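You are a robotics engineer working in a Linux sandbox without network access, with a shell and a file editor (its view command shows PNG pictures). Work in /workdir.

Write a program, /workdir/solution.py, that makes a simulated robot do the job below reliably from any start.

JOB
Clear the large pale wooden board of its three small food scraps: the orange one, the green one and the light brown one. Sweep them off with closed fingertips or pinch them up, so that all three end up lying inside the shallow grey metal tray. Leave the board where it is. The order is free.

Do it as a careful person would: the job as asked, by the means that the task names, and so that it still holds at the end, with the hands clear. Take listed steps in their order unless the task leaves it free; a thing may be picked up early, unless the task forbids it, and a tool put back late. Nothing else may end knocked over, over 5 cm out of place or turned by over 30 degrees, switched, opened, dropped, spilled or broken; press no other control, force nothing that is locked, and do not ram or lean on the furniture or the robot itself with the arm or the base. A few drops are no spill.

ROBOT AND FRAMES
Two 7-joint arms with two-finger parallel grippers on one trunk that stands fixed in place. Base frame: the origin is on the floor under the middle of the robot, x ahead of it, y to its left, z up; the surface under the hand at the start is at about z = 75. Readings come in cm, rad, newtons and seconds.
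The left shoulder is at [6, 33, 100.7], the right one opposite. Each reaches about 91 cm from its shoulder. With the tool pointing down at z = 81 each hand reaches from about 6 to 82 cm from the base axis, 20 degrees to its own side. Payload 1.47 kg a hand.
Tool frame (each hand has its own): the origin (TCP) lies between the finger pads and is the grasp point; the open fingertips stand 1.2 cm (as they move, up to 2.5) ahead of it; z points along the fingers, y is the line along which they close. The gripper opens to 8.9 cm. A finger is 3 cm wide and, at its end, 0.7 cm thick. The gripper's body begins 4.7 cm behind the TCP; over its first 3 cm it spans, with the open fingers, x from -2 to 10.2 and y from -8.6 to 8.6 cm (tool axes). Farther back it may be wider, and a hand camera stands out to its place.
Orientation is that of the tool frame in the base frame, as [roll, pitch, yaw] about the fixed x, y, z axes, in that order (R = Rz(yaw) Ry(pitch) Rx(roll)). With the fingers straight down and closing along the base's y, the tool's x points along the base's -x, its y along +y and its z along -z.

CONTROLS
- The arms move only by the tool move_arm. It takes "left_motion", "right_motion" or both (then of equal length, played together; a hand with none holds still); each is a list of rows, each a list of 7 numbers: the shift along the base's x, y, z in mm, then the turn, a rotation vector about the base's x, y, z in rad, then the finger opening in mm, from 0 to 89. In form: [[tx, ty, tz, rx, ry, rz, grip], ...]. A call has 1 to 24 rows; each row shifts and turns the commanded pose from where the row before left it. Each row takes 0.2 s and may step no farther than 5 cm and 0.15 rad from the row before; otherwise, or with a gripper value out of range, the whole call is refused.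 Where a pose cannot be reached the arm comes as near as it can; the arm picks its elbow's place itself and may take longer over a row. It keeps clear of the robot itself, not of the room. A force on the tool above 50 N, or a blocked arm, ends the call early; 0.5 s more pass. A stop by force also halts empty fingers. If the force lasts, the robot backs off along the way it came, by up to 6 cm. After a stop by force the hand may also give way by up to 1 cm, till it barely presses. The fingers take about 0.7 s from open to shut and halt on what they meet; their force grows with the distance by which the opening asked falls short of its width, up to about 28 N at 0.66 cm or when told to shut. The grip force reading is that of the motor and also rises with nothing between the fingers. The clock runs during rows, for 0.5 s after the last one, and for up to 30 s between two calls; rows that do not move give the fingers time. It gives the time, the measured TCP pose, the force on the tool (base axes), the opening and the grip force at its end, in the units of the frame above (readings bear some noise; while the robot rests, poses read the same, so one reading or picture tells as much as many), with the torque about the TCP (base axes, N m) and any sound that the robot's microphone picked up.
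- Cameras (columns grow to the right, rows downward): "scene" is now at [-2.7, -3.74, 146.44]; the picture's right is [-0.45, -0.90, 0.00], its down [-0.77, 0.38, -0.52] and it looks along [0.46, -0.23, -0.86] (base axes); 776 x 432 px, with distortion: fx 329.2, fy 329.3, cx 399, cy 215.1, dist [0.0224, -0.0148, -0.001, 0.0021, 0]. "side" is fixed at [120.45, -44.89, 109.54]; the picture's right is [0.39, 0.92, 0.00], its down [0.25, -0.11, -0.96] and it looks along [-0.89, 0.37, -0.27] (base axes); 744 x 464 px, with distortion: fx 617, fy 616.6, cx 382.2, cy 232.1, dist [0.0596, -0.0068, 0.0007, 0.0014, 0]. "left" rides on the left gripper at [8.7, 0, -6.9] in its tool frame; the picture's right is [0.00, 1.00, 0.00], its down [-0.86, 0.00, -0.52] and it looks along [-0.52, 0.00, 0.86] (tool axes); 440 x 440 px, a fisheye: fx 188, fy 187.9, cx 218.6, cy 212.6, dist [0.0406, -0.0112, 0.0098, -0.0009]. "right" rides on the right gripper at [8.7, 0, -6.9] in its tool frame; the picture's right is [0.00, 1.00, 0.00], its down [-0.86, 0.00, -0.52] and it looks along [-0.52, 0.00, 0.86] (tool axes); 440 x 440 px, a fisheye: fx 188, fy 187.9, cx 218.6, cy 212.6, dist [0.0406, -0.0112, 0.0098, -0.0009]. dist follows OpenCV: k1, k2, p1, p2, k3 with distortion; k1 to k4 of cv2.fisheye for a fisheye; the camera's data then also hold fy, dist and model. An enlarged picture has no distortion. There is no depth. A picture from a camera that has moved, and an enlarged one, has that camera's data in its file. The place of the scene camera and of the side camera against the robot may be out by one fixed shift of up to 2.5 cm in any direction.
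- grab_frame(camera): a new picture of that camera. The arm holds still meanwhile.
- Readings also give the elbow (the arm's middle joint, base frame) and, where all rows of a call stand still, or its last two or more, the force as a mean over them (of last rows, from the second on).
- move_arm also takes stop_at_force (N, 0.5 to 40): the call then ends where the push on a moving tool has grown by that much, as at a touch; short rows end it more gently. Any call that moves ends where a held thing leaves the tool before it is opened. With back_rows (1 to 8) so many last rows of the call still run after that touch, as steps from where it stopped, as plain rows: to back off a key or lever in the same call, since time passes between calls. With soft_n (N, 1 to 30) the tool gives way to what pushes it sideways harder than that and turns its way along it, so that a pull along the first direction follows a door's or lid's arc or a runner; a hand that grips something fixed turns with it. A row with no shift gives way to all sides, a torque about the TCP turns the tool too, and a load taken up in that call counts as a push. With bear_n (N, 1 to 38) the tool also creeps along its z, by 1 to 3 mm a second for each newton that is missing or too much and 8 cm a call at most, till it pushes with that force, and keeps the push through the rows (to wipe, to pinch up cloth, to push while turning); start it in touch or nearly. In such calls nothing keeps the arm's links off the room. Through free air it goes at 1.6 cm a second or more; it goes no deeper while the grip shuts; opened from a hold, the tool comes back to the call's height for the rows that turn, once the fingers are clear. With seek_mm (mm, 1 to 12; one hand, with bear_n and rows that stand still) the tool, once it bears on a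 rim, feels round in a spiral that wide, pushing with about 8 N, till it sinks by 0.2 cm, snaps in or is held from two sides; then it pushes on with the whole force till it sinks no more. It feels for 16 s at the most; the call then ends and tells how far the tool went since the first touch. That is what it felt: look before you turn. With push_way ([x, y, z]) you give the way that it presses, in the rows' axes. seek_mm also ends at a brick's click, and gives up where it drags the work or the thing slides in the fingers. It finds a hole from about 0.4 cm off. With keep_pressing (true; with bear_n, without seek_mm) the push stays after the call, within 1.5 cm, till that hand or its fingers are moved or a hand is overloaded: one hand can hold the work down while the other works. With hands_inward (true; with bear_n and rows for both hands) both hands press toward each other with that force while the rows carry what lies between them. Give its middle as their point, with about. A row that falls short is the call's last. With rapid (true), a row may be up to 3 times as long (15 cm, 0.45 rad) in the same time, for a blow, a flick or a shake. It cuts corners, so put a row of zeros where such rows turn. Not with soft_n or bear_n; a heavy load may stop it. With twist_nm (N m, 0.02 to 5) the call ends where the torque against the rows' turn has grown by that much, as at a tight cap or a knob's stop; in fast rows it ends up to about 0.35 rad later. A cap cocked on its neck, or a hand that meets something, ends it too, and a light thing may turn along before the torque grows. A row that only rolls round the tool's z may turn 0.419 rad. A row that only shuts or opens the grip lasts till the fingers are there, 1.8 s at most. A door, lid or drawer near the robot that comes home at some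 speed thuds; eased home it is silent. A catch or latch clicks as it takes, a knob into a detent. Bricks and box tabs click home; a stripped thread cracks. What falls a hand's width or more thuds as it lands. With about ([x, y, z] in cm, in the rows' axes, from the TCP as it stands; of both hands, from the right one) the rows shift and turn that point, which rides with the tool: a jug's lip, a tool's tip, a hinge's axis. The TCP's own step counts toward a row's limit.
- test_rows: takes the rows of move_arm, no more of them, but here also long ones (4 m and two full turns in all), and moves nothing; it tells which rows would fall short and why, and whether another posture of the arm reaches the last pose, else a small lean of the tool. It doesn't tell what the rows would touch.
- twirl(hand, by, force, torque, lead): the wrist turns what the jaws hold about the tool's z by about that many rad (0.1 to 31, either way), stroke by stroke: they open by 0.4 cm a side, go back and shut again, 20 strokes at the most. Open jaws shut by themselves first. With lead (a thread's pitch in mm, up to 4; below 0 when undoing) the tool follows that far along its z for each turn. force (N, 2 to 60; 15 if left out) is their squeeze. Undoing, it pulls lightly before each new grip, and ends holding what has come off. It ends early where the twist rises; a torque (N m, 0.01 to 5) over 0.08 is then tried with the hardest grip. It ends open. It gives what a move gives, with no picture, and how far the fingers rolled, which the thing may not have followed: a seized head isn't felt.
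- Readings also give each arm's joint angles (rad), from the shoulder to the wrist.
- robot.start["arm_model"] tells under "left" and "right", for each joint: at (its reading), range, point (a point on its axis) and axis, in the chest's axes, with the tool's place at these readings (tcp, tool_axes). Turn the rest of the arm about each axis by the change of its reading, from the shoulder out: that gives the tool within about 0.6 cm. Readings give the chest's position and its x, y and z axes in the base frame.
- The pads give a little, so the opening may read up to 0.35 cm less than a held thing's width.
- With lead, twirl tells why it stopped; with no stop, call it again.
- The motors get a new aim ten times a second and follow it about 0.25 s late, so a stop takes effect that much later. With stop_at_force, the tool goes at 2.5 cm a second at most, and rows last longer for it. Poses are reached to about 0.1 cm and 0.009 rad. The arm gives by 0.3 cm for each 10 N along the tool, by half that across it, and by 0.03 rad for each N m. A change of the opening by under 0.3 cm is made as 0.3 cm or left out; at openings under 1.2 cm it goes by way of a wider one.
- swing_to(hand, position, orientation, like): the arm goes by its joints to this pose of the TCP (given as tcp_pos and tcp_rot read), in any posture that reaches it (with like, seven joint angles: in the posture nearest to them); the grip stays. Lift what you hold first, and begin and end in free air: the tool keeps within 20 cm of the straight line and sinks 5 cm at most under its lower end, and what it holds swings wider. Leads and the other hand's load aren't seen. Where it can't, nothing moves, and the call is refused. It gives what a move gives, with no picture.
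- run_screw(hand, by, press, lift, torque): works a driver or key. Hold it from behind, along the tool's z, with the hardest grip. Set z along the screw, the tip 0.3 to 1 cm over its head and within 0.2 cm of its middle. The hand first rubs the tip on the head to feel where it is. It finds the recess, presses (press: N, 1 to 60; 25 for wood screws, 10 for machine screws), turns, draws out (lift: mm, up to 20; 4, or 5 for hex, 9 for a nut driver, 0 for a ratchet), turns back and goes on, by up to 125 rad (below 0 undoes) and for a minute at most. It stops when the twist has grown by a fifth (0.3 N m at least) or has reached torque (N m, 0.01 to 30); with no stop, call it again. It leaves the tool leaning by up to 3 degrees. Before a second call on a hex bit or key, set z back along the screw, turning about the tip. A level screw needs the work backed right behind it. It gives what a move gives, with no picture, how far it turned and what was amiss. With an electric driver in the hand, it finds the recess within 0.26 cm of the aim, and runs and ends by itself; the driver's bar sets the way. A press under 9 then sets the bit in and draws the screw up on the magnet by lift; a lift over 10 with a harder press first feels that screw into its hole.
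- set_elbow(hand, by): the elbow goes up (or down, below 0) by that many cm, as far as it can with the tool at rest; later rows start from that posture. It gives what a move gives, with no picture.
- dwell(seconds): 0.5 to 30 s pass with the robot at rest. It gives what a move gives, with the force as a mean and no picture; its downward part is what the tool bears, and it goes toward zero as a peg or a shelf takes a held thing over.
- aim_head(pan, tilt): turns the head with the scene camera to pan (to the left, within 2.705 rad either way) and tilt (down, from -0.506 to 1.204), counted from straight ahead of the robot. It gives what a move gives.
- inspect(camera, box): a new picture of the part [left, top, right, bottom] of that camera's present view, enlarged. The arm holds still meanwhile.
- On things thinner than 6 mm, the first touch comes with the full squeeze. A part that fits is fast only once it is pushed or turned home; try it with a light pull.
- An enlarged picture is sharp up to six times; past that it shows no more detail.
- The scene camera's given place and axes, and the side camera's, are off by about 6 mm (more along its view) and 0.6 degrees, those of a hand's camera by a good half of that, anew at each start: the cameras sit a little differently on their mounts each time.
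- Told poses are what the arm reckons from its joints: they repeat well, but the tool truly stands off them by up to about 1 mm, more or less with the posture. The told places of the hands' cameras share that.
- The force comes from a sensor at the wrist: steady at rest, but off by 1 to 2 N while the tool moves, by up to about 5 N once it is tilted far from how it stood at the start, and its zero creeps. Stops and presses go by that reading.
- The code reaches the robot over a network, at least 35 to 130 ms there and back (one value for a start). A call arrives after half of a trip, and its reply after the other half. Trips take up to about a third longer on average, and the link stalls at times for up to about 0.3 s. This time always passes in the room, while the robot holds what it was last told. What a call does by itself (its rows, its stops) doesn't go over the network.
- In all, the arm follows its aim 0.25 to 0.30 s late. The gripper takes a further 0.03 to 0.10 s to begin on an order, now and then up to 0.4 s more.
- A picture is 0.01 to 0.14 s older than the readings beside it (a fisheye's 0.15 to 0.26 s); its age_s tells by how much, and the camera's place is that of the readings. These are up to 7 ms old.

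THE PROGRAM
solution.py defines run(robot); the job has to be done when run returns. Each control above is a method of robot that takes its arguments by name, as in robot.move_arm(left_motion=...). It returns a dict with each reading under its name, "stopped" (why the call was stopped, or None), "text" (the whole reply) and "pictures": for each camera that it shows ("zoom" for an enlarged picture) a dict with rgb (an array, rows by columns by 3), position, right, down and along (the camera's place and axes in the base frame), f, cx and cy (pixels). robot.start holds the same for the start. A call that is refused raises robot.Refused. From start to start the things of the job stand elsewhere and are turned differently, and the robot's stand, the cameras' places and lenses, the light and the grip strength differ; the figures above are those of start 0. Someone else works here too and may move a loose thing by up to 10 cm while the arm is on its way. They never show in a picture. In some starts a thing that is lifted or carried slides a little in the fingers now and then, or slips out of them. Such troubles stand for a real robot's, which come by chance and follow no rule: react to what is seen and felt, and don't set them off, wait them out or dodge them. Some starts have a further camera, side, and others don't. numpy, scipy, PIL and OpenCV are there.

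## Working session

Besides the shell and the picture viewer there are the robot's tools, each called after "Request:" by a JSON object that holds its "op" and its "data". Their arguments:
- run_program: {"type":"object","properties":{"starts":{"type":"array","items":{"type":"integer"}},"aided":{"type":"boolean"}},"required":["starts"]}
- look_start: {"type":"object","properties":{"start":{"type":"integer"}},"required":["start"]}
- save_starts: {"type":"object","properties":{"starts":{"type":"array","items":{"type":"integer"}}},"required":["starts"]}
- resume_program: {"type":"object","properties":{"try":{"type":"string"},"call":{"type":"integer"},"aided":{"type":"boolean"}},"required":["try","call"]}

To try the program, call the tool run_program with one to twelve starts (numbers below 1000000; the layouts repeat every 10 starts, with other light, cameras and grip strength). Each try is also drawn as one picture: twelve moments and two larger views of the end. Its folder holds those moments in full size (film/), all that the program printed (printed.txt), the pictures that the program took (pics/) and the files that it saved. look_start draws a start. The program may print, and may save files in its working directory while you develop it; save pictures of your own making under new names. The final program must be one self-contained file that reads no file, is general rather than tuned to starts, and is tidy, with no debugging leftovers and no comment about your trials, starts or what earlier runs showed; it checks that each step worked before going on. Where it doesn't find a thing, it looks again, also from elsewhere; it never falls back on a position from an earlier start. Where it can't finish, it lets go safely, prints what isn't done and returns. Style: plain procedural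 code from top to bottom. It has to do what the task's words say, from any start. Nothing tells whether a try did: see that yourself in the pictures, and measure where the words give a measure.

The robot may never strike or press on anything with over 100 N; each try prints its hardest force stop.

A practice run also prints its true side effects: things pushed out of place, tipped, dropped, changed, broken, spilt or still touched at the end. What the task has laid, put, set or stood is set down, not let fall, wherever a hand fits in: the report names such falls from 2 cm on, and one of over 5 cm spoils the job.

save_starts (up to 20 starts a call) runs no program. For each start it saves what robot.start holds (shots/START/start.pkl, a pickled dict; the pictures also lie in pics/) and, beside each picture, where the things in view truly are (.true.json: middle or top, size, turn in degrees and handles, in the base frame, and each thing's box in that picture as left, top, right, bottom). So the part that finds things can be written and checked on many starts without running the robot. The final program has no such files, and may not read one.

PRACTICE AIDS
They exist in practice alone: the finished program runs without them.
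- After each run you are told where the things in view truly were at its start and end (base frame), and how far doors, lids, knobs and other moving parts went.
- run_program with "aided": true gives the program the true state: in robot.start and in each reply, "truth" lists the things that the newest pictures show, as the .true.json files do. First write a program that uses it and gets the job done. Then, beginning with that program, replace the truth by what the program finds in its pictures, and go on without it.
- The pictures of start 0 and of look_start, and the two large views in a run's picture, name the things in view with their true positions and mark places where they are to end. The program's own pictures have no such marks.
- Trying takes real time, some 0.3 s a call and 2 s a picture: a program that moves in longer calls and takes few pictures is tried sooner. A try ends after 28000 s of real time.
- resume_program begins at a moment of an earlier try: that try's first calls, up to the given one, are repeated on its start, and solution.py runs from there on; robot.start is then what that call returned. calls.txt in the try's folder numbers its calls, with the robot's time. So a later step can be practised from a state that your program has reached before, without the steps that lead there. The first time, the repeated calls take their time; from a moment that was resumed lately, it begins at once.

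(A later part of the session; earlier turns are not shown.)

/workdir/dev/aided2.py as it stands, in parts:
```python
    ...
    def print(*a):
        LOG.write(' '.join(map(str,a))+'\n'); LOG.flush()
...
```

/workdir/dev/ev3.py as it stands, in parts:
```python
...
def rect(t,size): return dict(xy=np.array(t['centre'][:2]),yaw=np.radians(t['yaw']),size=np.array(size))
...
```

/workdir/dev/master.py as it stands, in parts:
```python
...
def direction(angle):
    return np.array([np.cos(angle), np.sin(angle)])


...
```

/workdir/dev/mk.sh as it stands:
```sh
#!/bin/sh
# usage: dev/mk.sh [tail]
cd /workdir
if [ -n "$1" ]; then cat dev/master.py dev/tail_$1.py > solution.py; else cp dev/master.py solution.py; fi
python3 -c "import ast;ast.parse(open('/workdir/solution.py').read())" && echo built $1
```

Request:
{"op": "run_program", "data": {"starts": [300,301,302,303,304,305,306,307,308,309]}}

```text
start 300: the program ran to its end; ended at 123 s after 71 calls; force stops 0; side effects: none; picture: runs/031_start300/film.png
truly, at the start (base frame, cm): orange peel scrap middle [47.5, 15.5, 78.8], turned 90.0 degrees; cookie sheet middle [47.9, -31.0, 76.0], turned -10.0 degrees; potato scrap middle [52.7, 6.6, 78.7], turned 91.0 degrees; lime scrap middle [59.4, 18.4, 78.7], turned 90.0 degrees; spare shelf board middle [57.5, 10.5, 76.5], turned -180.0 degrees; water bill envelope middle [52.0, 48.0, 75.2], turned 96.0 degrees; calculator TOTAL key middle [74.3, 34.7, 76.8], slid to -0.0 (shut 0.0, open 0.2)
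truly, at the end (base frame, cm): orange peel scrap middle [51.7, -20.5, 76.2], turned 95.0 degrees; cookie sheet middle [47.9, -31.0, 76.0], turned -10.0 degrees; potato scrap middle [47.5, -23.6, 76.1], turned 78.0 degrees; lime scrap middle [43.3, -19.2, 76.1], turned 88.0 degrees; water bill envelope middle [52.0, 48.0, 75.2], turned 96.0 degrees; junk mail envelope middle [53.0, 62.0, 76.0], turned 94.0 degrees; junk mail envelope middle [53.0, 62.0, 75.6], turned 91.0 degrees; junk mail envelope middle [53.0, 62.0, 75.2], turned 88.0 degrees; junk mail envelope middle [53.0, 75.0, 76.0], turned 94.0 degrees; orange middle [70.3, -27.5, 78.8]; junk mail envelope middle [53.0, 75.0, 75.6], turned 91.0 degrees; calculator 0 key middle [74.3, 44.3, 76.8], slid to -0.0 (shut 0.0, open 0.2)
truly, parts that move: calculator TOTAL key slides from 0 (shut) to 2 (open) mm: -0 at the start, -0 to -0 on the way, -0 at the end; calculator 0 key slides from 0 (shut) to 2 (open) mm: -0 at the start, -0 to -0 on the way, -0 at the end; calculator PLUS key slides from 0 (shut) to 2 (open) mm: -0 at the start, -0 to -0 on the way, -0 at the end; calculator MINUS key slides from 0 (shut) to 2 (open) mm: -0 at the start, -0 to -0 on the way, -0 at the end; calculator TIMES key slides from 0 (shut) to 2 (open) mm: -0 at the start, -0 to -0 on the way, -0 at the end; calculator 3 key slides from 0 (shut) to 2 (open) mm: -0 at the start, -0 to -0 on the way, -0 at the end; calculator CLEAR key slides from 0 (shut) to 2 (open) mm: -0 at the start, -0 to -0 on the way, -0 at the end; calculator 6 key slides from 0 (shut) to 2 (open) mm: -0 at the start, -0 to -0 on the way, -0 at the end
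The light brown scrap was set down on the tray.
The orange scrap was set down on the tray.
The green scrap was set down on the tray.
Done: the three scraps lie in the tray and the board is clear.

start 301: the program ran to its end; ended at 126 s after 71 calls; force stops 0; side effects: none; picture: runs/031_start301/film.png
truly, at the start (base frame, cm): orange peel scrap middle [47.5, 20.5, 78.8], turned 90.0 degrees; cookie sheet middle [45.4, -27.8, 76.0], turned 178.0 degrees; potato scrap middle [52.7, 11.6, 78.7], turned 91.0 degrees; lime scrap middle [59.4, 23.4, 78.7], turned 90.0 degrees; spare shelf board middle [57.5, 15.5, 76.5], turned -180.0 degrees; orange middle [70.3, -22.5, 78.8]; apple middle [75.0, -15.3, 78.8], turned 90.0 degrees; fruit bowl middle [75.0, -20.0, 78.6], turned 90.0 degrees; apple middle [79.1, -22.3, 78.8], turned -170.0 degrees; water bill envelope middle [52.0, 53.0, 75.2], turned 96.0 degrees
truly, at the end (base frame, cm): orange peel scrap middle [50.9, -17.6, 76.2], turned 95.0 degrees; cookie sheet middle [45.4, -27.8, 76.0], turned 178.0 degrees; potato scrap middle [46.5, -21.5, 76.1], turned 75.0 degrees; lime scrap middle [42.0, -16.9, 76.1], turned 84.0 degrees; water bill envelope middle [52.0, 53.0, 75.2], turned 96.0 degrees; junk mail envelope middle [53.0, 67.0, 76.0], turned 94.0 degrees; junk mail envelope middle [53.0, 67.0, 75.6], turned 91.0 degrees; junk mail envelope middle [53.0, 67.0, 75.2], turned 88.0 degrees; calculator 00 key middle [74.3, 46.1, 76.8], slid to -0.0 (shut 0.0, open 0.2); calculator TIMES key middle [74.3, 42.9, 76.8], slid to -0.0 (shut 0.0, open 0.2); calculator 0 key middle [74.3, 49.3, 76.8], slid to -0.0 (shut 0.0, open 0.2)
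truly, parts that move: calculator 00 key slides from 0 (shut) to 2 (open) mm: -0 at the start, -0 to -0 on the way, -0 at the end; calculator TIMES key slides from 0 (shut) to 2 (open) mm: -0 at the start, -0 to -0 on the way, -0 at the end; calculator 0 key slides from 0 (shut) to 2 (open) mm: -0 at the start, -0 to -0 on the way, -0 at the end; calculator TOTAL key slides from 0 (shut) to 2 (open) mm: -0 at the start, -0 to -0 on the way, -0 at the end; calculator PLUS key slides from 0 (shut) to 2 (open) mm: -0 at the start, -0 to -0 on the way, -0 at the end; calculator MINUS key slides from 0 (shut) to 2 (open) mm: -0 at the start, -0 to -0 on the way, -0 at the end; calculator 3 key slides from 0 (shut) to 2 (open) mm: -0 at the start, -0 to -0 on the way, -0 at the end; calculator CLEAR key slides from 0 (shut) to 2 (open) mm: -0 at the start, -0 to -0 on the way, -0 at the end
The light brown scrap was set down on the tray.
The orange scrap was set down on the tray.
The green scrap was set down on the tray.
Done: the three scraps lie in the tray and the board is clear.

start 302: the program ran to its end; ended at 128 s after 72 calls; force stops 0; side effects: none; picture: runs/031_start302/film.png
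truly, at the start (base frame, cm): orange peel scrap middle [42.5, 15.5, 78.8], turned 90.0 degrees; cookie sheet middle [43.1, -33.8, 76.0], turned -179.0 degrees; potato scrap middle [47.7, 6.6, 78.7], turned 91.0 degrees; lime scrap middle [54.4, 18.4, 78.7], turned 90.0 degrees; spare shelf board middle [52.5, 10.5, 76.5], turned -180.0 degrees; water bill envelope middle [47.0, 48.0, 75.2], turned 96.0 degrees; calculator TOTAL key middle [69.3, 34.7, 76.8], slid to -0.0 (shut 0.0, open 0.2); orange middle [65.3, -27.5, 78.8]; calculator TIMES key middle [69.3, 37.9, 76.8], slid to -0.0 (shut 0.0, open 0.2); calculator PLUS key middle [72.0, 34.7, 76.8], slid to -0.0 (shut 0.0, open 0.2); calculator 00 key middle [69.3, 41.1, 76.8], slid to -0.0 (shut 0.0, open 0.2); calculator 3 key middle [72.0, 37.9, 76.8], slid to -0.0 (shut 0.0, open 0.2); apple middle [70.0, -20.3, 78.8], turned 90.0 degrees; calculator 0 key middle [69.3, 44.3, 76.8], slid to -0.0 (shut 0.0, open 0.2); calculator MINUS key middle [74.7, 34.7, 76.8], slid to -0.0 (shut 0.0, open 0.2); calculator 2 key middle [72.0, 41.1, 76.8], slid to -0.0 (shut 0.0, open 0.2)
truly, at the end (base frame, cm): orange peel scrap middle [38.5, -27.8, 76.2], turned 88.0 degrees; cookie sheet middle [43.1, -33.8, 76.0], turned -179.0 degrees; potato scrap middle [44.4, -26.4, 76.1], turned 67.0 degrees; lime scrap middle [41.2, -22.7, 76.1], turned 84.0 degrees; water bill envelope middle [47.0, 48.0, 75.2], turned 96.0 degrees; junk mail envelope middle [48.0, 62.0, 76.0], turned 94.0 degrees; junk mail envelope middle [48.0, 62.0, 75.6], turned 91.0 degrees; junk mail envelope middle [48.0, 62.0, 75.2], turned 88.0 degrees; calculator 0 key middle [69.3, 44.3, 76.8], slid to -0.0 (shut 0.0, open 0.2); orange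 middle [65.3, -27.5, 78.8]; calculator 00 key middle [69.3, 41.1, 76.8], slid to -0.0 (shut 0.0, open 0.2); calculator TIMES key middle [69.3, 37.9, 76.8], slid to -0.0 (shut 0.0, open 0.2); calculator TOTAL key middle [69.3, 34.7, 76.8], slid to -0.0 (shut 0.0, open 0.2); calculator 1 key middle [72.0, 44.3, 76.8], slid to -0.0 (shut 0.0, open 0.2); calculator 2 key middle [72.0, 41.1, 76.8], slid to -0.0 (shut 0.0, open 0.2); junk mail envelope middle [48.0, 75.0, 76.0], turned 94.0 degrees
truly, parts that move: calculator TOTAL key slides from 0 (shut) to 2 (open) mm: -0 at the start, -0 to -0 on the way, -0 at the end; calculator TIMES key slides from 0 (shut) to 2 (open) mm: -0 at the start, -0 to -0 on the way, -0 at the end; calculator PLUS key slides from 0 (shut) to 2 (open) mm: -0 at the start, -0 to -0 on the way, -0 at the end; calculator 00 key slides from 0 (shut) to 2 (open) mm: -0 at the start, -0 to -0 on the way, -0 at the end; calculator 3 key slides from 0 (shut) to 2 (open) mm: -0 at the start, -0 to -0 on the way, -0 at the end; calculator 0 key slides from 0 (shut) to 2 (open) mm: -0 at the start, -0 to -0 on the way, -0 at the end; calculator MINUS key slides from 0 (shut) to 2 (open) mm: -0 at the start, -0 to -0 on the way, -0 at the end; calculator 2 key slides from 0 (shut) to 2 (open) mm: -0 at the start, -0 to -0 on the way, -0 at the end
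The light brown scrap was set down on the tray.
The orange scrap was set down on the tray.
The green scrap was set down on the tray.
Done: the three scraps lie in the tray and the board is clear.

start 303: the program ran to its end; ended at 118 s after 71 calls; force stops 0; side effects: none; picture: runs/031_start303/film.png
truly, at the start (base frame, cm): orange peel scrap middle [42.5, 25.5, 78.8], turned 90.0 degrees; cookie sheet middle [43.3, -23.9, 76.0], turned 9.0 degrees; potato scrap middle [47.7, 16.6, 78.7], turned 91.0 degrees; lime scrap middle [54.4, 28.4, 78.7], turned 90.0 degrees; orange middle [65.3, -17.5, 78.8]; water bill envelope middle [47.0, 58.0, 75.2], turned 96.0 degrees; apple middle [70.0, -10.3, 78.8], turned 90.0 degrees; spare shelf board middle [52.5, 20.5, 76.5], turned -180.0 degrees; fruit bowl middle [70.0, -15.0, 78.6], turned 90.0 degrees; calculator TOTAL key middle [69.3, 44.7, 76.8], slid to -0.0 (shut 0.0, open 0.2); calculator TIMES key middle [69.3, 47.9, 76.8], slid to -0.0 (shut 0.0, open 0.2); calculator 00 key middle [69.3, 51.1, 76.8], slid to -0.0 (shut 0.0, open 0.2); calculator PLUS key middle [72.0, 44.7, 76.8], slid to -0.0 (shut 0.0, open 0.2); apple middle [74.1, -17.3, 78.8], turned -170.0 degrees; calculator 3 key middle [72.0, 47.9, 76.8], slid to -0.0 (shut 0.0, open 0.2); calculator 0 key middle [69.3, 54.3, 76.8], slid to -0.0 (shut 0.0, open 0.2)
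truly, at the end (base frame, cm): orange peel scrap middle [39.6, -19.5, 76.2], turned 107.0 degrees; cookie sheet middle [43.3, -23.9, 76.0], turned 9.0 degrees; potato scrap middle [45.2, -16.6, 76.1], turned 76.0 degrees; lime scrap middle [47.1, -23.4, 76.1], turned 84.0 degrees; water bill envelope middle [47.0, 58.0, 75.2], turned 96.0 degrees; calculator TOTAL key middle [69.3, 44.7, 76.8], slid to -0.0 (shut 0.0, open 0.2); calculator TIMES key middle [69.3, 47.9, 76.8], slid to -0.0 (shut 0.0, open 0.2); junk mail envelope middle [48.0, 72.0, 76.0], turned 94.0 degrees; calculator 00 key middle [69.3, 51.1, 76.8], slid to -0.0 (shut 0.0, open 0.2); spare shelf board middle [52.5, 20.5, 76.5], turned -180.0 degrees; junk mail envelope middle [48.0, 72.0, 75.6], turned 91.0 degrees; calculator 0 key middle [69.3, 54.3, 76.8], slid to -0.0 (shut 0.0, open 0.2); junk mail envelope middle [48.0, 72.0, 75.2], turned 88.0 degrees; calculator PLUS key middle [72.0, 44.7, 76.8], slid to -0.0 (shut 0.0, open 0.2); calculator 3 key middle [72.0, 47.9, 76.8], slid to -0.0 (shut 0.0, open 0.2); calculator 2 key middle [72.0, 51.1, 76.8], slid to -0.0 (shut 0.0, open 0.2)
truly, parts that move: calculator TOTAL key slides from 0 (shut) to 2 (open) mm: -0 at the start, -0 to -0 on the way, -0 at the end; calculator TIMES key slides from 0 (shut) to 2 (open) mm: -0 at the start, -0 to -0 on the way, -0 at the end; calculator 00 key slides from 0 (shut) to 2 (open) mm: -0 at the start, -0 to -0 on the way, -0 at the end; calculator PLUS key slides from 0 (shut) to 2 (open) mm: -0 at the start, -0 to -0 on the way, -0 at the end; calculator 3 key slides from 0 (shut) to 2 (open) mm: -0 at the start, -0 to -0 on the way, -0 at the end; calculator 0 key slides from 0 (shut) to 2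 (open) mm: -0 at the start, -0 to -0 on the way, -0 at the end; calculator 2 key slides from 0 (shut) to 2 (open) mm: -0 at the start, -0 to -0 on the way, -0 at the end; calculator MINUS key slides from 0 (shut) to 2 (open) mm: -0 at the start, -0 to -0 on the way, -0 at the end
The light brown scrap was set down on the tray.
The orange scrap was set down on the tray.
The green scrap was set down on the tray.
Done: the three scraps lie in the tray and the board is clear.

start 304: the program ran to its end; ended at 122 s after 71 calls; force stops 0; side effects: none; picture: runs/031_start304/film.png
truly, at the start (base frame, cm): orange peel scrap middle [42.5, 20.5, 78.8], turned 90.0 degrees; cookie sheet middle [42.6, -26.2, 76.0], turned 9.0 degrees; potato scrap middle [47.7, 11.6, 78.7], turned 91.0 degrees; lime scrap middle [54.4, 23.4, 78.7], turned 90.0 degrees; junk mail envelope middle [48.0, 67.0, 76.0], turned 94.0 degrees; junk mail envelope middle [48.0, 67.0, 75.6], turned 91.0 degrees; junk mail envelope middle [48.0, 67.0, 75.2], turned 88.0 degrees; water bill envelope middle [47.0, 53.0, 75.2], turned 96.0 degrees; junk mail envelope middle [48.0, 80.0, 76.0], turned 94.0 degrees; junk mail envelope middle [48.0, 80.0, 75.6], turned 91.0 degrees; junk mail envelope middle [48.0, 80.0, 75.2], turned 88.0 degrees; spare shelf board middle [52.5, 15.5, 76.5], turned -180.0 degrees; orange middle [65.3, -22.5, 78.8]; apple middle [70.0, -15.3, 78.8], turned 90.0 degrees; fruit bowl middle [70.0, -20.0, 78.6], turned 90.0 degrees
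truly, at the end (base frame, cm): orange peel scrap middle [38.8, -18.9, 76.2], turned 96.0 degrees; cookie sheet middle [42.6, -26.2, 76.0], turned 8.0 degrees; potato scrap middle [44.7, -19.6, 76.1], turned 74.0 degrees; lime scrap middle [42.0, -25.8, 76.1], turned 82.0 degrees; water bill envelope middle [47.0, 53.0, 75.2], turned 96.0 degrees; junk mail envelope middle [48.0, 67.0, 76.0], turned 94.0 degrees; junk mail envelope middle [48.0, 67.0, 75.6], turned 91.0 degrees; junk mail envelope middle [48.0, 67.0, 75.2], turned 88.0 degrees; calculator 00 key middle [69.3, 46.1, 76.8], slid to -0.0 (shut 0.0, open 0.2); calculator TIMES key middle [69.3, 42.9, 76.8], slid to -0.0 (shut 0.0, open 0.2); calculator 0 key middle [69.3, 49.3, 76.8], slid to -0.0 (shut 0.0, open 0.2); calculator TOTAL key middle [69.3, 39.7, 76.8], slid to -0.0 (shut 0.0, open 0.2); calculator 2 key middle [72.0, 46.1, 76.8], slid to -0.0 (shut 0.0, open 0.2); calculator 3 key middle [72.0, 42.9, 76.8], slid to -0.0 (shut 0.0, open 0.2); calculator 1 key middle [72.0, 49.3, 76.8], slid to -0.0 (shut 0.0, open 0.2); calculator PLUS key middle [72.0, 39.7, 76.8], slid to -0.0 (shut 0.0, open 0.2)
truly, parts that move: calculator 00 key slides from 0 (shut) to 2 (open) mm: -0 at the start, -0 to -0 on the way, -0 at the end; calculator TIMES key slides from 0 (shut) to 2 (open) mm: -0 at the start, -0 to -0 on the way, -0 at the end; calculator 0 key slides from 0 (shut) to 2 (open) mm: -0 at the start, -0 to -0 on the way, -0 at the end; calculator TOTAL key slides from 0 (shut) to 2 (open) mm: -0 at the start, -0 to -0 on the way, -0 at the end; calculator 2 key slides from 0 (shut) to 2 (open) mm: -0 at the start, -0 to -0 on the way, -0 at the end; calculator 3 key slides from 0 (shut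) to 2 (open) mm: -0 at the start, -0 to -0 on the way, -0 at the end; calculator 1 key slides from 0 (shut) to 2 (open) mm: -0 at the start, -0 to -0 on the way, -0 at the end; calculator PLUS key slides from 0 (shut) to 2 (open) mm: -0 at the start, -0 to -0 on the way, -0 at the end
The light brown scrap was set down on the tray.
The orange scrap was set down on the tray.
The green scrap was set down on the tray.
Done: the three scraps lie in the tray and the board is clear.

start 305: the program ran to its end; ended at 129 s after 71 calls; force stops 0; side effects: none; picture: runs/031_start305/film.png
truly, at the start (base frame, cm): orange peel scrap middle [37.5, 20.5, 78.8], turned 90.0 degrees; cookie sheet middle [38.9, -27.7, 76.0], turned -89.0 degrees; potato scrap middle [42.7, 11.6, 78.7], turned 91.0 degrees; lime scrap middle [49.4, 23.4, 78.7], turned 90.0 degrees; orange middle [60.3, -22.5, 78.8]; apple middle [65.0, -15.3, 78.8], turned 90.0 degrees; fruit bowl middle [65.0, -20.0, 78.6], turned 90.0 degrees; spare shelf board middle [47.5, 15.5, 76.5], turned -180.0 degrees; apple middle [69.1, -22.4, 78.8], turned -170.0 degrees; water bill envelope middle [42.0, 53.0, 75.2], turned 96.0 degrees; calculator TOTAL key middle [64.3, 39.7, 76.8], slid to -0.0 (shut 0.0, open 0.2); calculator TIMES key middle [64.3, 42.9, 76.8], slid to -0.0 (shut 0.0, open 0.2); calculator PLUS key middle [67.0, 39.7, 76.8], slid to -0.0 (shut 0.0, open 0.2); calculator 00 key middle [64.3, 46.1, 76.8], slid to -0.0 (shut 0.0, open 0.2); calculator 3 key middle [67.0, 42.9, 76.8], slid to -0.0 (shut 0.0, open 0.2)
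truly, at the end (base frame, cm): orange peel scrap middle [46.9, -21.4, 76.2], turned 98.0 degrees; cookie sheet middle [38.9, -27.7, 76.0], turned -89.0 degrees; potato scrap middle [39.9, -21.5, 76.1], turned 71.0 degrees; lime scrap middle [32.9, -24.1, 76.1], turned 86.0 degrees; water bill envelope middle [42.0, 53.0, 75.2], turned 96.0 degrees; junk mail envelope middle [43.0, 67.0, 76.0], turned 94.0 degrees; calculator 00 key middle [64.3, 46.1, 76.8], slid to -0.0 (shut 0.0, open 0.2); calculator TIMES key middle [64.3, 42.9, 76.8], slid to -0.0 (shut 0.0, open 0.2); calculator 0 key middle [64.3, 49.3, 76.8], slid to -0.0 (shut 0.0, open 0.2); junk mail envelope middle [43.0, 67.0, 75.6], turned 91.0 degrees; calculator TOTAL key middle [64.3, 39.7, 76.8], slid to -0.0 (shut 0.0, open 0.2); junk mail envelope middle [43.0, 67.0, 75.2], turned 88.0 degrees; calculator 2 key middle [67.0, 46.1, 76.8], slid to -0.0 (shut 0.0, open 0.2); calculator 3 key middle [67.0, 42.9, 76.8], slid to -0.0 (shut 0.0, open 0.2); calculator 1 key middle [67.0, 49.3, 76.8], slid to -0.0 (shut 0.0, open 0.2); calculator PLUS key middle [67.0, 39.7, 76.8], slid to -0.0 (shut 0.0, open 0.2)
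truly, parts that move: calculator TOTAL key slides from 0 (shut) to 2 (open) mm: -0 at the start, -0 to -0 on the way, -0 at the end; calculator TIMES key slides from 0 (shut) to 2 (open) mm: -0 at the start, -0 to -0 on the way, -0 at the end; calculator PLUS key slides from 0 (shut) to 2 (open) mm: -0 at the start, -0 to -0 on the way, -0 at the end; calculator 00 key slides from 0 (shut) to 2 (open) mm: -0 at the start, -0 to -0 on the way, -0 at the end; calculator 3 key slides from 0 (shut) to 2 (open) mm: -0 at the start, -0 to -0 on the way, -0 at the end; calculator 0 key slides from 0 (shut) to 2 (open) mm: -0 at the start, -0 to -0 on the way, -0 at the end; calculator 2 key slides from 0 (shut) to 2 (open) mm: -0 at the start, -0 to -0 on the way, -0 at the end; calculator 1 key slides from 0 (shut) to 2 (open) mm: -0 at the start, -0 to -0 on the way, -0 at the end
The light brown scrap was set down on the tray.
The orange scrap was set down on the tray.
The green scrap was set down on the tray.
Done: the three scraps lie in the tray and the board is clear.

start 306: the program ran to its end; ended at 128 s after 71 calls; force stops 0; side effects: none; picture: runs/031_start306/film.png
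truly, at the start (base frame, cm): orange peel scrap middle [42.5, 20.5, 78.8], turned 90.0 degrees; cookie sheet middle [42.3, -28.9, 76.0], turned 2.0 degrees; potato scrap middle [47.7, 11.6, 78.7], turned 91.0 degrees; lime scrap middle [54.4, 23.4, 78.7], turned 90.0 degrees; spare shelf board middle [52.5, 15.5, 76.5], turned -180.0 degrees; orange middle [65.3, -22.5, 78.8]; apple middle [70.0, -15.3, 78.8], turned 90.0 degrees; fruit bowl middle [70.0, -20.0, 78.6], turned 90.0 degrees; apple middle [74.1, -22.4, 78.8], turned -170.0 degrees; calculator TOTAL key middle [69.3, 39.7, 76.8], slid to -0.0 (shut 0.0, open 0.2); water bill envelope middle [47.0, 53.0, 75.2], turned 96.0 degrees; calculator TIMES key middle [69.3, 42.9, 76.8], slid to -0.0 (shut 0.0, open 0.2); calculator PLUS key middle [72.0, 39.7, 76.8], slid to -0.0 (shut 0.0, open 0.2)
truly, at the end (base frame, cm): orange peel scrap middle [38.5, -25.1, 76.2], turned 98.0 degrees; cookie sheet middle [42.3, -28.9, 76.0], turned 3.0 degrees; potato scrap middle [44.1, -21.9, 76.1], turned 76.0 degrees; lime scrap middle [38.7, -18.1, 76.1], turned 82.0 degrees; water bill envelope middle [47.0, 53.0, 75.2], turned 96.0 degrees; junk mail envelope middle [48.0, 67.0, 76.0], turned 94.0 degrees; junk mail envelope middle [48.0, 67.0, 75.6], turned 91.0 degrees; junk mail envelope middle [48.0, 67.0, 75.2], turned 88.0 degrees; calculator 00 key middle [69.3, 46.1, 76.8], slid to -0.0 (shut 0.0, open 0.2); calculator TIMES key middle [69.3, 42.9, 76.8], slid to -0.0 (shut 0.0, open 0.2); calculator 0 key middle [69.3, 49.3, 76.8], slid to -0.0 (shut 0.0, open 0.2); calculator TOTAL key middle [69.3, 39.7, 76.8], slid to -0.0 (shut 0.0, open 0.2); calculator 2 key middle [72.0, 46.1, 76.8], slid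 to -0.0 (shut 0.0, open 0.2); calculator 3 key middle [72.0, 42.9, 76.8], slid to -0.0 (shut 0.0, open 0.2); calculator 1 key middle [72.0, 49.3, 76.8], slid to -0.0 (shut 0.0, open 0.2); calculator PLUS key middle [72.0, 39.7, 76.8], slid to -0.0 (shut 0.0, open 0.2)
truly, parts that move: calculator TOTAL key slides from 0 (shut) to 2 (open) mm: -0 at the start, -0 to -0 on the way, -0 at the end; calculator TIMES key slides from 0 (shut) to 2 (open) mm: -0 at the start, -0 to -0 on the way, -0 at the end; calculator PLUS key slides from 0 (shut) to 2 (open) mm: -0 at the start, -0 to -0 on the way, -0 at the end; calculator 00 key slides from 0 (shut) to 2 (open) mm: -0 at the start, -0 to -0 on the way, -0 at the end; calculator 0 key slides from 0 (shut) to 2 (open) mm: -0 at the start, -0 to -0 on the way, -0 at the end; calculator 2 key slides from 0 (shut) to 2 (open) mm: -0 at the start, -0 to -0 on the way, -0 at the end; calculator 3 key slides from 0 (shut) to 2 (open) mm: -0 at the start, -0 to -0 on the way, -0 at the end; calculator 1 key slides from 0 (shut) to 2 (open) mm: -0 at the start, -0 to -0 on the way, -0 at the end
The light brown scrap was set down on the tray.
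The orange scrap was set down on the tray.
The green scrap was set down on the tray.
Done: the three scraps lie in the tray and the board is clear.

start 307: the program ran to its end; ended at 126 s after 72 calls; force stops 0; side effects: none; picture: runs/031_start307/film.png
truly, at the start (base frame, cm): orange peel scrap middle [42.5, 20.5, 78.8], turned 90.0 degrees; cookie sheet middle [42.7, -28.3, 76.0], turned 16.0 degrees; potato scrap middle [47.7, 11.6, 78.7], turned 91.0 degrees; lime scrap middle [54.4, 23.4, 78.7], turned 90.0 degrees; orange middle [65.3, -22.5, 78.8]; apple middle [70.0, -15.3, 78.8], turned 90.0 degrees; spare shelf board middle [52.5, 15.5, 76.5], turned -180.0 degrees; fruit bowl middle [70.0, -20.0, 78.6], turned 90.0 degrees; apple middle [74.1, -22.4, 78.8], turned -170.0 degrees; water bill envelope middle [47.0, 53.0, 75.2], turned 96.0 degrees
truly, at the end (base frame, cm): orange peel scrap middle [40.0, -17.6, 76.2], turned 96.0 degrees; cookie sheet middle [42.7, -28.3, 76.0], turned 15.0 degrees; potato scrap middle [44.6, -21.9, 76.1], turned 76.0 degrees; lime scrap middle [38.7, -25.4, 76.1], turned 84.0 degrees; water bill envelope middle [47.0, 53.0, 75.2], turned 96.0 degrees; junk mail envelope middle [48.0, 67.0, 76.0], turned 94.0 degrees; junk mail envelope middle [48.0, 67.0, 75.6], turned 91.0 degrees; junk mail envelope middle [48.0, 67.0, 75.2], turned 88.0 degrees; calculator 00 key middle [69.3, 46.1, 76.8], slid to -0.0 (shut 0.0, open 0.2); calculator TIMES key middle [69.3, 42.9, 76.8], slid to -0.0 (shut 0.0, open 0.2); calculator 0 key middle [69.3, 49.3, 76.8], slid to -0.0 (shut 0.0, open 0.2); calculator TOTAL key middle [69.3, 39.7, 76.8], slid to -0.0 (shut 0.0, open 0.2); calculator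 2 key middle [72.0, 46.1, 76.8], slid to -0.0 (shut 0.0, open 0.2); calculator 3 key middle [72.0, 42.9, 76.8], slid to -0.0 (shut 0.0, open 0.2); calculator 1 key middle [72.0, 49.3, 76.8], slid to -0.0 (shut 0.0, open 0.2); calculator PLUS key middle [72.0, 39.7, 76.8], slid to -0.0 (shut 0.0, open 0.2)
truly, parts that move: calculator 00 key slides from 0 (shut) to 2 (open) mm: -0 at the start, -0 to -0 on the way, -0 at the end; calculator TIMES key slides from 0 (shut) to 2 (open) mm: -0 at the start, -0 to -0 on the way, -0 at the end; calculator 0 key slides from 0 (shut) to 2 (open) mm: -0 at the start, -0 to -0 on the way, -0 at the end; calculator TOTAL key slides from 0 (shut) to 2 (open) mm: -0 at the start, -0 to -0 on the way, -0 at the end; calculator 2 key slides from 0 (shut) to 2 (open) mm: -0 at the start, -0 to -0 on the way, -0 at the end; calculator 3 key slides from 0 (shut) to 2 (open) mm: -0 at the start, -0 to -0 on the way, -0 at the end; calculator 1 key slides from 0 (shut) to 2 (open) mm: -0 at the start, -0 to -0 on the way, -0 at the end; calculator PLUS key slides from 0 (shut) to 2 (open) mm: -0 at the start, -0 to -0 on the way, -0 at the end
The light brown scrap was set down on the tray.
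The orange scrap was set down on the tray.
The green scrap was set down on the tray.
Done: the three scraps lie in the tray and the board is clear.

start 308: the program ran to its end; ended at 123 s after 71 calls; force stops 0; side effects: none; picture: runs/031_start308/film.png
truly, at the start (base frame, cm): orange peel scrap middle [37.5, 15.5, 78.8], turned 90.0 degrees; cookie sheet middle [35.7, -32.5, 76.0], turned -177.0 degrees; potato scrap middle [42.7, 6.6, 78.7], turned 91.0 degrees; lime scrap middle [49.4, 18.4, 78.7], turned 90.0 degrees; orange middle [60.3, -27.5, 78.8]; apple middle [65.0, -20.3, 78.8], turned 90.0 degrees; fruit bowl middle [65.0, -25.0, 78.6], turned 90.0 degrees; spare shelf board middle [47.5, 10.5, 76.5], turned -180.0 degrees; apple middle [69.1, -27.4, 78.8], turned -170.0 degrees; calculator TOTAL key middle [64.3, 34.7, 76.8], slid to -0.0 (shut 0.0, open 0.2); water bill envelope middle [42.0, 48.0, 75.2], turned 96.0 degrees; calculator TIMES key middle [64.3, 37.9, 76.8], slid to -0.0 (shut 0.0, open 0.2); calculator PLUS key middle [67.0, 34.7, 76.8], slid to -0.0 (shut 0.0, open 0.2); calculator 00 key middle [64.3, 41.1, 76.8], slid to -0.0 (shut 0.0, open 0.2); calculator 3 key middle [67.0, 37.9, 76.8], slid to -0.0 (shut 0.0, open 0.2); calculator MINUS key middle [69.7, 34.7, 76.8], slid to -0.0 (shut 0.0, open 0.2)
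truly, at the end (base frame, cm): orange peel scrap middle [40.5, -20.8, 76.2], turned 95.0 degrees; cookie sheet middle [35.7, -32.5, 76.0], turned -177.0 degrees; potato scrap middle [37.4, -26.5, 76.1], turned 66.0 degrees; lime scrap middle [33.5, -22.1, 76.1], turned 83.0 degrees; water bill envelope middle [42.0, 48.0, 75.2], turned 96.0 degrees; junk mail envelope middle [43.0, 62.0, 76.0], turned 94.0 degrees; junk mail envelope middle [43.0, 62.0, 75.6], turned 91.0 degrees; junk mail envelope middle [43.0, 62.0, 75.2], turned 88.0 degrees; calculator 0 key middle [64.3, 44.3, 76.8], slid to -0.0 (shut 0.0, open 0.2); calculator 00 key middle [64.3, 41.1, 76.8], slid to -0.0 (shut 0.0, open 0.2); orange middle [60.3, -27.5, 78.8]; calculator TIMES key middle [64.3, 37.9, 76.8], slid to -0.0 (shut 0.0, open 0.2); calculator TOTAL key middle [64.3, 34.7, 76.8], slid to -0.0 (shut 0.0, open 0.2); calculator 1 key middle [67.0, 44.3, 76.8], slid to -0.0 (shut 0.0, open 0.2); calculator 2 key middle [67.0, 41.1, 76.8], slid to -0.0 (shut 0.0, open 0.2); calculator 3 key middle [67.0, 37.9, 76.8], slid to -0.0 (shut 0.0, open 0.2)
truly, parts that move: calculator TOTAL key slides from 0 (shut) to 2 (open) mm: -0 at the start, -0 to -0 on the way, -0 at the end; calculator TIMES key slides from 0 (shut) to 2 (open) mm: -0 at the start, -0 to -0 on the way, -0 at the end; calculator PLUS key slides from 0 (shut) to 2 (open) mm: -0 at the start, -0 to -0 on the way, -0 at the end; calculator 00 key slides from 0 (shut) to 2 (open) mm: -0 at the start, -0 to -0 on the way, -0 at the end; calculator 3 key slides from 0 (shut) to 2 (open) mm: -0 at the start, -0 to -0 on the way, -0 at the end; calculator MINUS key slides from 0 (shut) to 2 (open) mm: -0 at the start, -0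 to -0 on the way, -0 at the end; calculator 0 key slides from 0 (shut) to 2 (open) mm: -0 at the start, -0 to -0 on the way, -0 at the end; calculator 2 key slides from 0 (shut) to 2 (open) mm: -0 at the start, -0 to -0 on the way, -0 at the end
The light brown scrap was set down on the tray.
The orange scrap was set down on the tray.
The green scrap was set down on the tray.
Done: the three scraps lie in the tray and the board is clear.

start 309: the program ran to its end; ended at 121 s after 71 calls; force stops 0; side effects: none; picture: runs/031_start309/film.png
truly, at the start (base frame, cm): orange peel scrap middle [42.5, 15.5, 78.8], turned 90.0 degrees; cookie sheet middle [42.9, -32.9, 76.0], turned -11.0 degrees; potato scrap middle [47.7, 6.6, 78.7], turned 91.0 degrees; lime scrap middle [54.4, 18.4, 78.7], turned 90.0 degrees; calculator TOTAL key middle [69.3, 34.7, 76.8], slid to -0.0 (shut 0.0, open 0.2); calculator TIMES key middle [69.3, 37.9, 76.8], slid to -0.0 (shut 0.0, open 0.2); calculator PLUS key middle [72.0, 34.7, 76.8], slid to -0.0 (shut 0.0, open 0.2); calculator 00 key middle [69.3, 41.1, 76.8], slid to -0.0 (shut 0.0, open 0.2); calculator 3 key middle [72.0, 37.9, 76.8], slid to -0.0 (shut 0.0, open 0.2); calculator 0 key middle [69.3, 44.3, 76.8], slid to -0.0 (shut 0.0, open 0.2); calculator 2 key middle [72.0, 41.1, 76.8], slid to -0.0 (shut 0.0, open 0.2); calculator MINUS key middle [74.7, 34.7, 76.8], slid to -0.0 (shut 0.0, open 0.2); calculator 6 key middle [74.7, 37.9, 76.8], slid to -0.0 (shut 0.0, open 0.2); calculator 1 key middle [72.0, 44.3, 76.8], slid to -0.0 (shut 0.0, open 0.2); calculator 5 key middle [74.7, 41.1, 76.8], slid to -0.0 (shut 0.0, open 0.2); orange middle [65.3, -27.5, 78.8]
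truly, at the end (base frame, cm): orange peel scrap middle [49.0, -22.3, 76.2], turned 98.0 degrees; cookie sheet middle [42.9, -32.9, 76.0], turned -11.0 degrees; potato scrap middle [43.8, -26.1, 76.1], turned 69.0 degrees; lime scrap middle [40.4, -21.1, 76.1], turned 75.0 degrees; water bill envelope middle [47.0, 48.0, 75.2], turned 96.0 degrees; junk mail envelope middle [48.0, 62.0, 76.0], turned 94.0 degrees; junk mail envelope middle [48.0, 62.0, 75.6], turned 91.0 degrees; junk mail envelope middle [48.0, 62.0, 75.2], turned 88.0 degrees; calculator 0 key middle [69.3, 44.3, 76.8], slid to -0.0 (shut 0.0, open 0.2); orange middle [65.3, -27.5, 78.8]; calculator 00 key middle [69.3, 41.1, 76.8], slid to -0.0 (shut 0.0, open 0.2); calculator TIMES key middle [69.3, 37.9, 76.8], slid to -0.0 (shut 0.0, open 0.2); calculator TOTAL key middle [69.3, 34.7, 76.8], slid to -0.0 (shut 0.0, open 0.2); calculator 1 key middle [72.0, 44.3, 76.8], slid to -0.0 (shut 0.0, open 0.2); calculator 2 key middle [72.0, 41.1, 76.8], slid to -0.0 (shut 0.0, open 0.2); junk mail envelope middle [48.0, 75.0, 76.0], turned 94.0 degrees
truly, parts that move: calculator TOTAL key slides from 0 (shut) to 2 (open) mm: -0 at the start, -0 to -0 on the way, -0 at the end; calculator TIMES key slides from 0 (shut) to 2 (open) mm: -0 at the start, -0 to -0 on the way, -0 at the end; calculator PLUS key slides from 0 (shut) to 2 (open) mm: -0 at the start, -0 to -0 on the way, -0 at the end; calculator 00 key slides from 0 (shut) to 2 (open) mm: -0 at the start, -0 to -0 on the way, -0 at the end; calculator 3 key slides from 0 (shut) to 2 (open) mm: -0 at the start, -0 to -0 on the way, -0 at the end; calculator 0 key slides from 0 (shut) to 2 (open) mm: -0 at the start, -0 to -0 on the way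, -0 at the end; calculator 2 key slides from 0 (shut) to 2 (open) mm: -0 at the start, -0 to -0 on the way, -0 at the end; calculator MINUS key slides from 0 (shut) to 2 (open) mm: -0 at the start, -0 to -0 on the way, -0 at the end
The light brown scrap was set down on the tray.
The orange scrap was set down on the tray.
The green scrap was set down on the tray.
Done: the three scraps lie in the tray and the board is clear.
```

```bash
cd /workdir && cat > dev/tail_fake.py <<'E'


real_survey, real_plan, real_spot = survey, plan_pinch, free_spot
STEP = [0]
rng = np.random.default_rng()
def survey(robot, now, table_z, history):
    scene = real_survey(robot, now, table_z, history)
    STEP[0] += 1
    if scene is None: return None
    print(' round', STEP[0], ' '.join('%s/%s/%.0f,%.0f' % (s['colour'][:3], s['on'][:2], *s['xy']) for s in scene['scraps']))
    if STEP[0] == 1:
        d = rng.uniform(3, 8) * direction(rng.uniform(0, 6.3)); print('  scraps off by', d.round(1))
        for s in scene['scraps']: s['xy'] = s['xy'] + d
    if STEP[0] == 2:
        d = 10 * direction(rng.choice([0.3, 1.57, 2.8])); print('  tray off by', d.round(1))
        scene['tray'] = dict(scene['tray'], xy=scene['tray']['xy'] + d)
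    return scene
def plan_pinch(hand, scrap, scene):
    xy, yaw, opening = real_plan(hand, scrap, scene)
    if STEP[0] == 3: xy = xy + 2.6 * direction(yaw + np.pi / 2); print('  finger on it')
    if STEP[0] == 4: xy = xy + 2.6 * direction(yaw); print('  pinch at its end')
    return xy, yaw, opening
def free_spot(rect, hands, *a):
    if STEP[0] > 4 and hands == ['left'] and rect['size'][0] < 30: return None
    return real_spot(rect, hands, *a)
E
dev/mk.sh fake
```

```text
built fake
```

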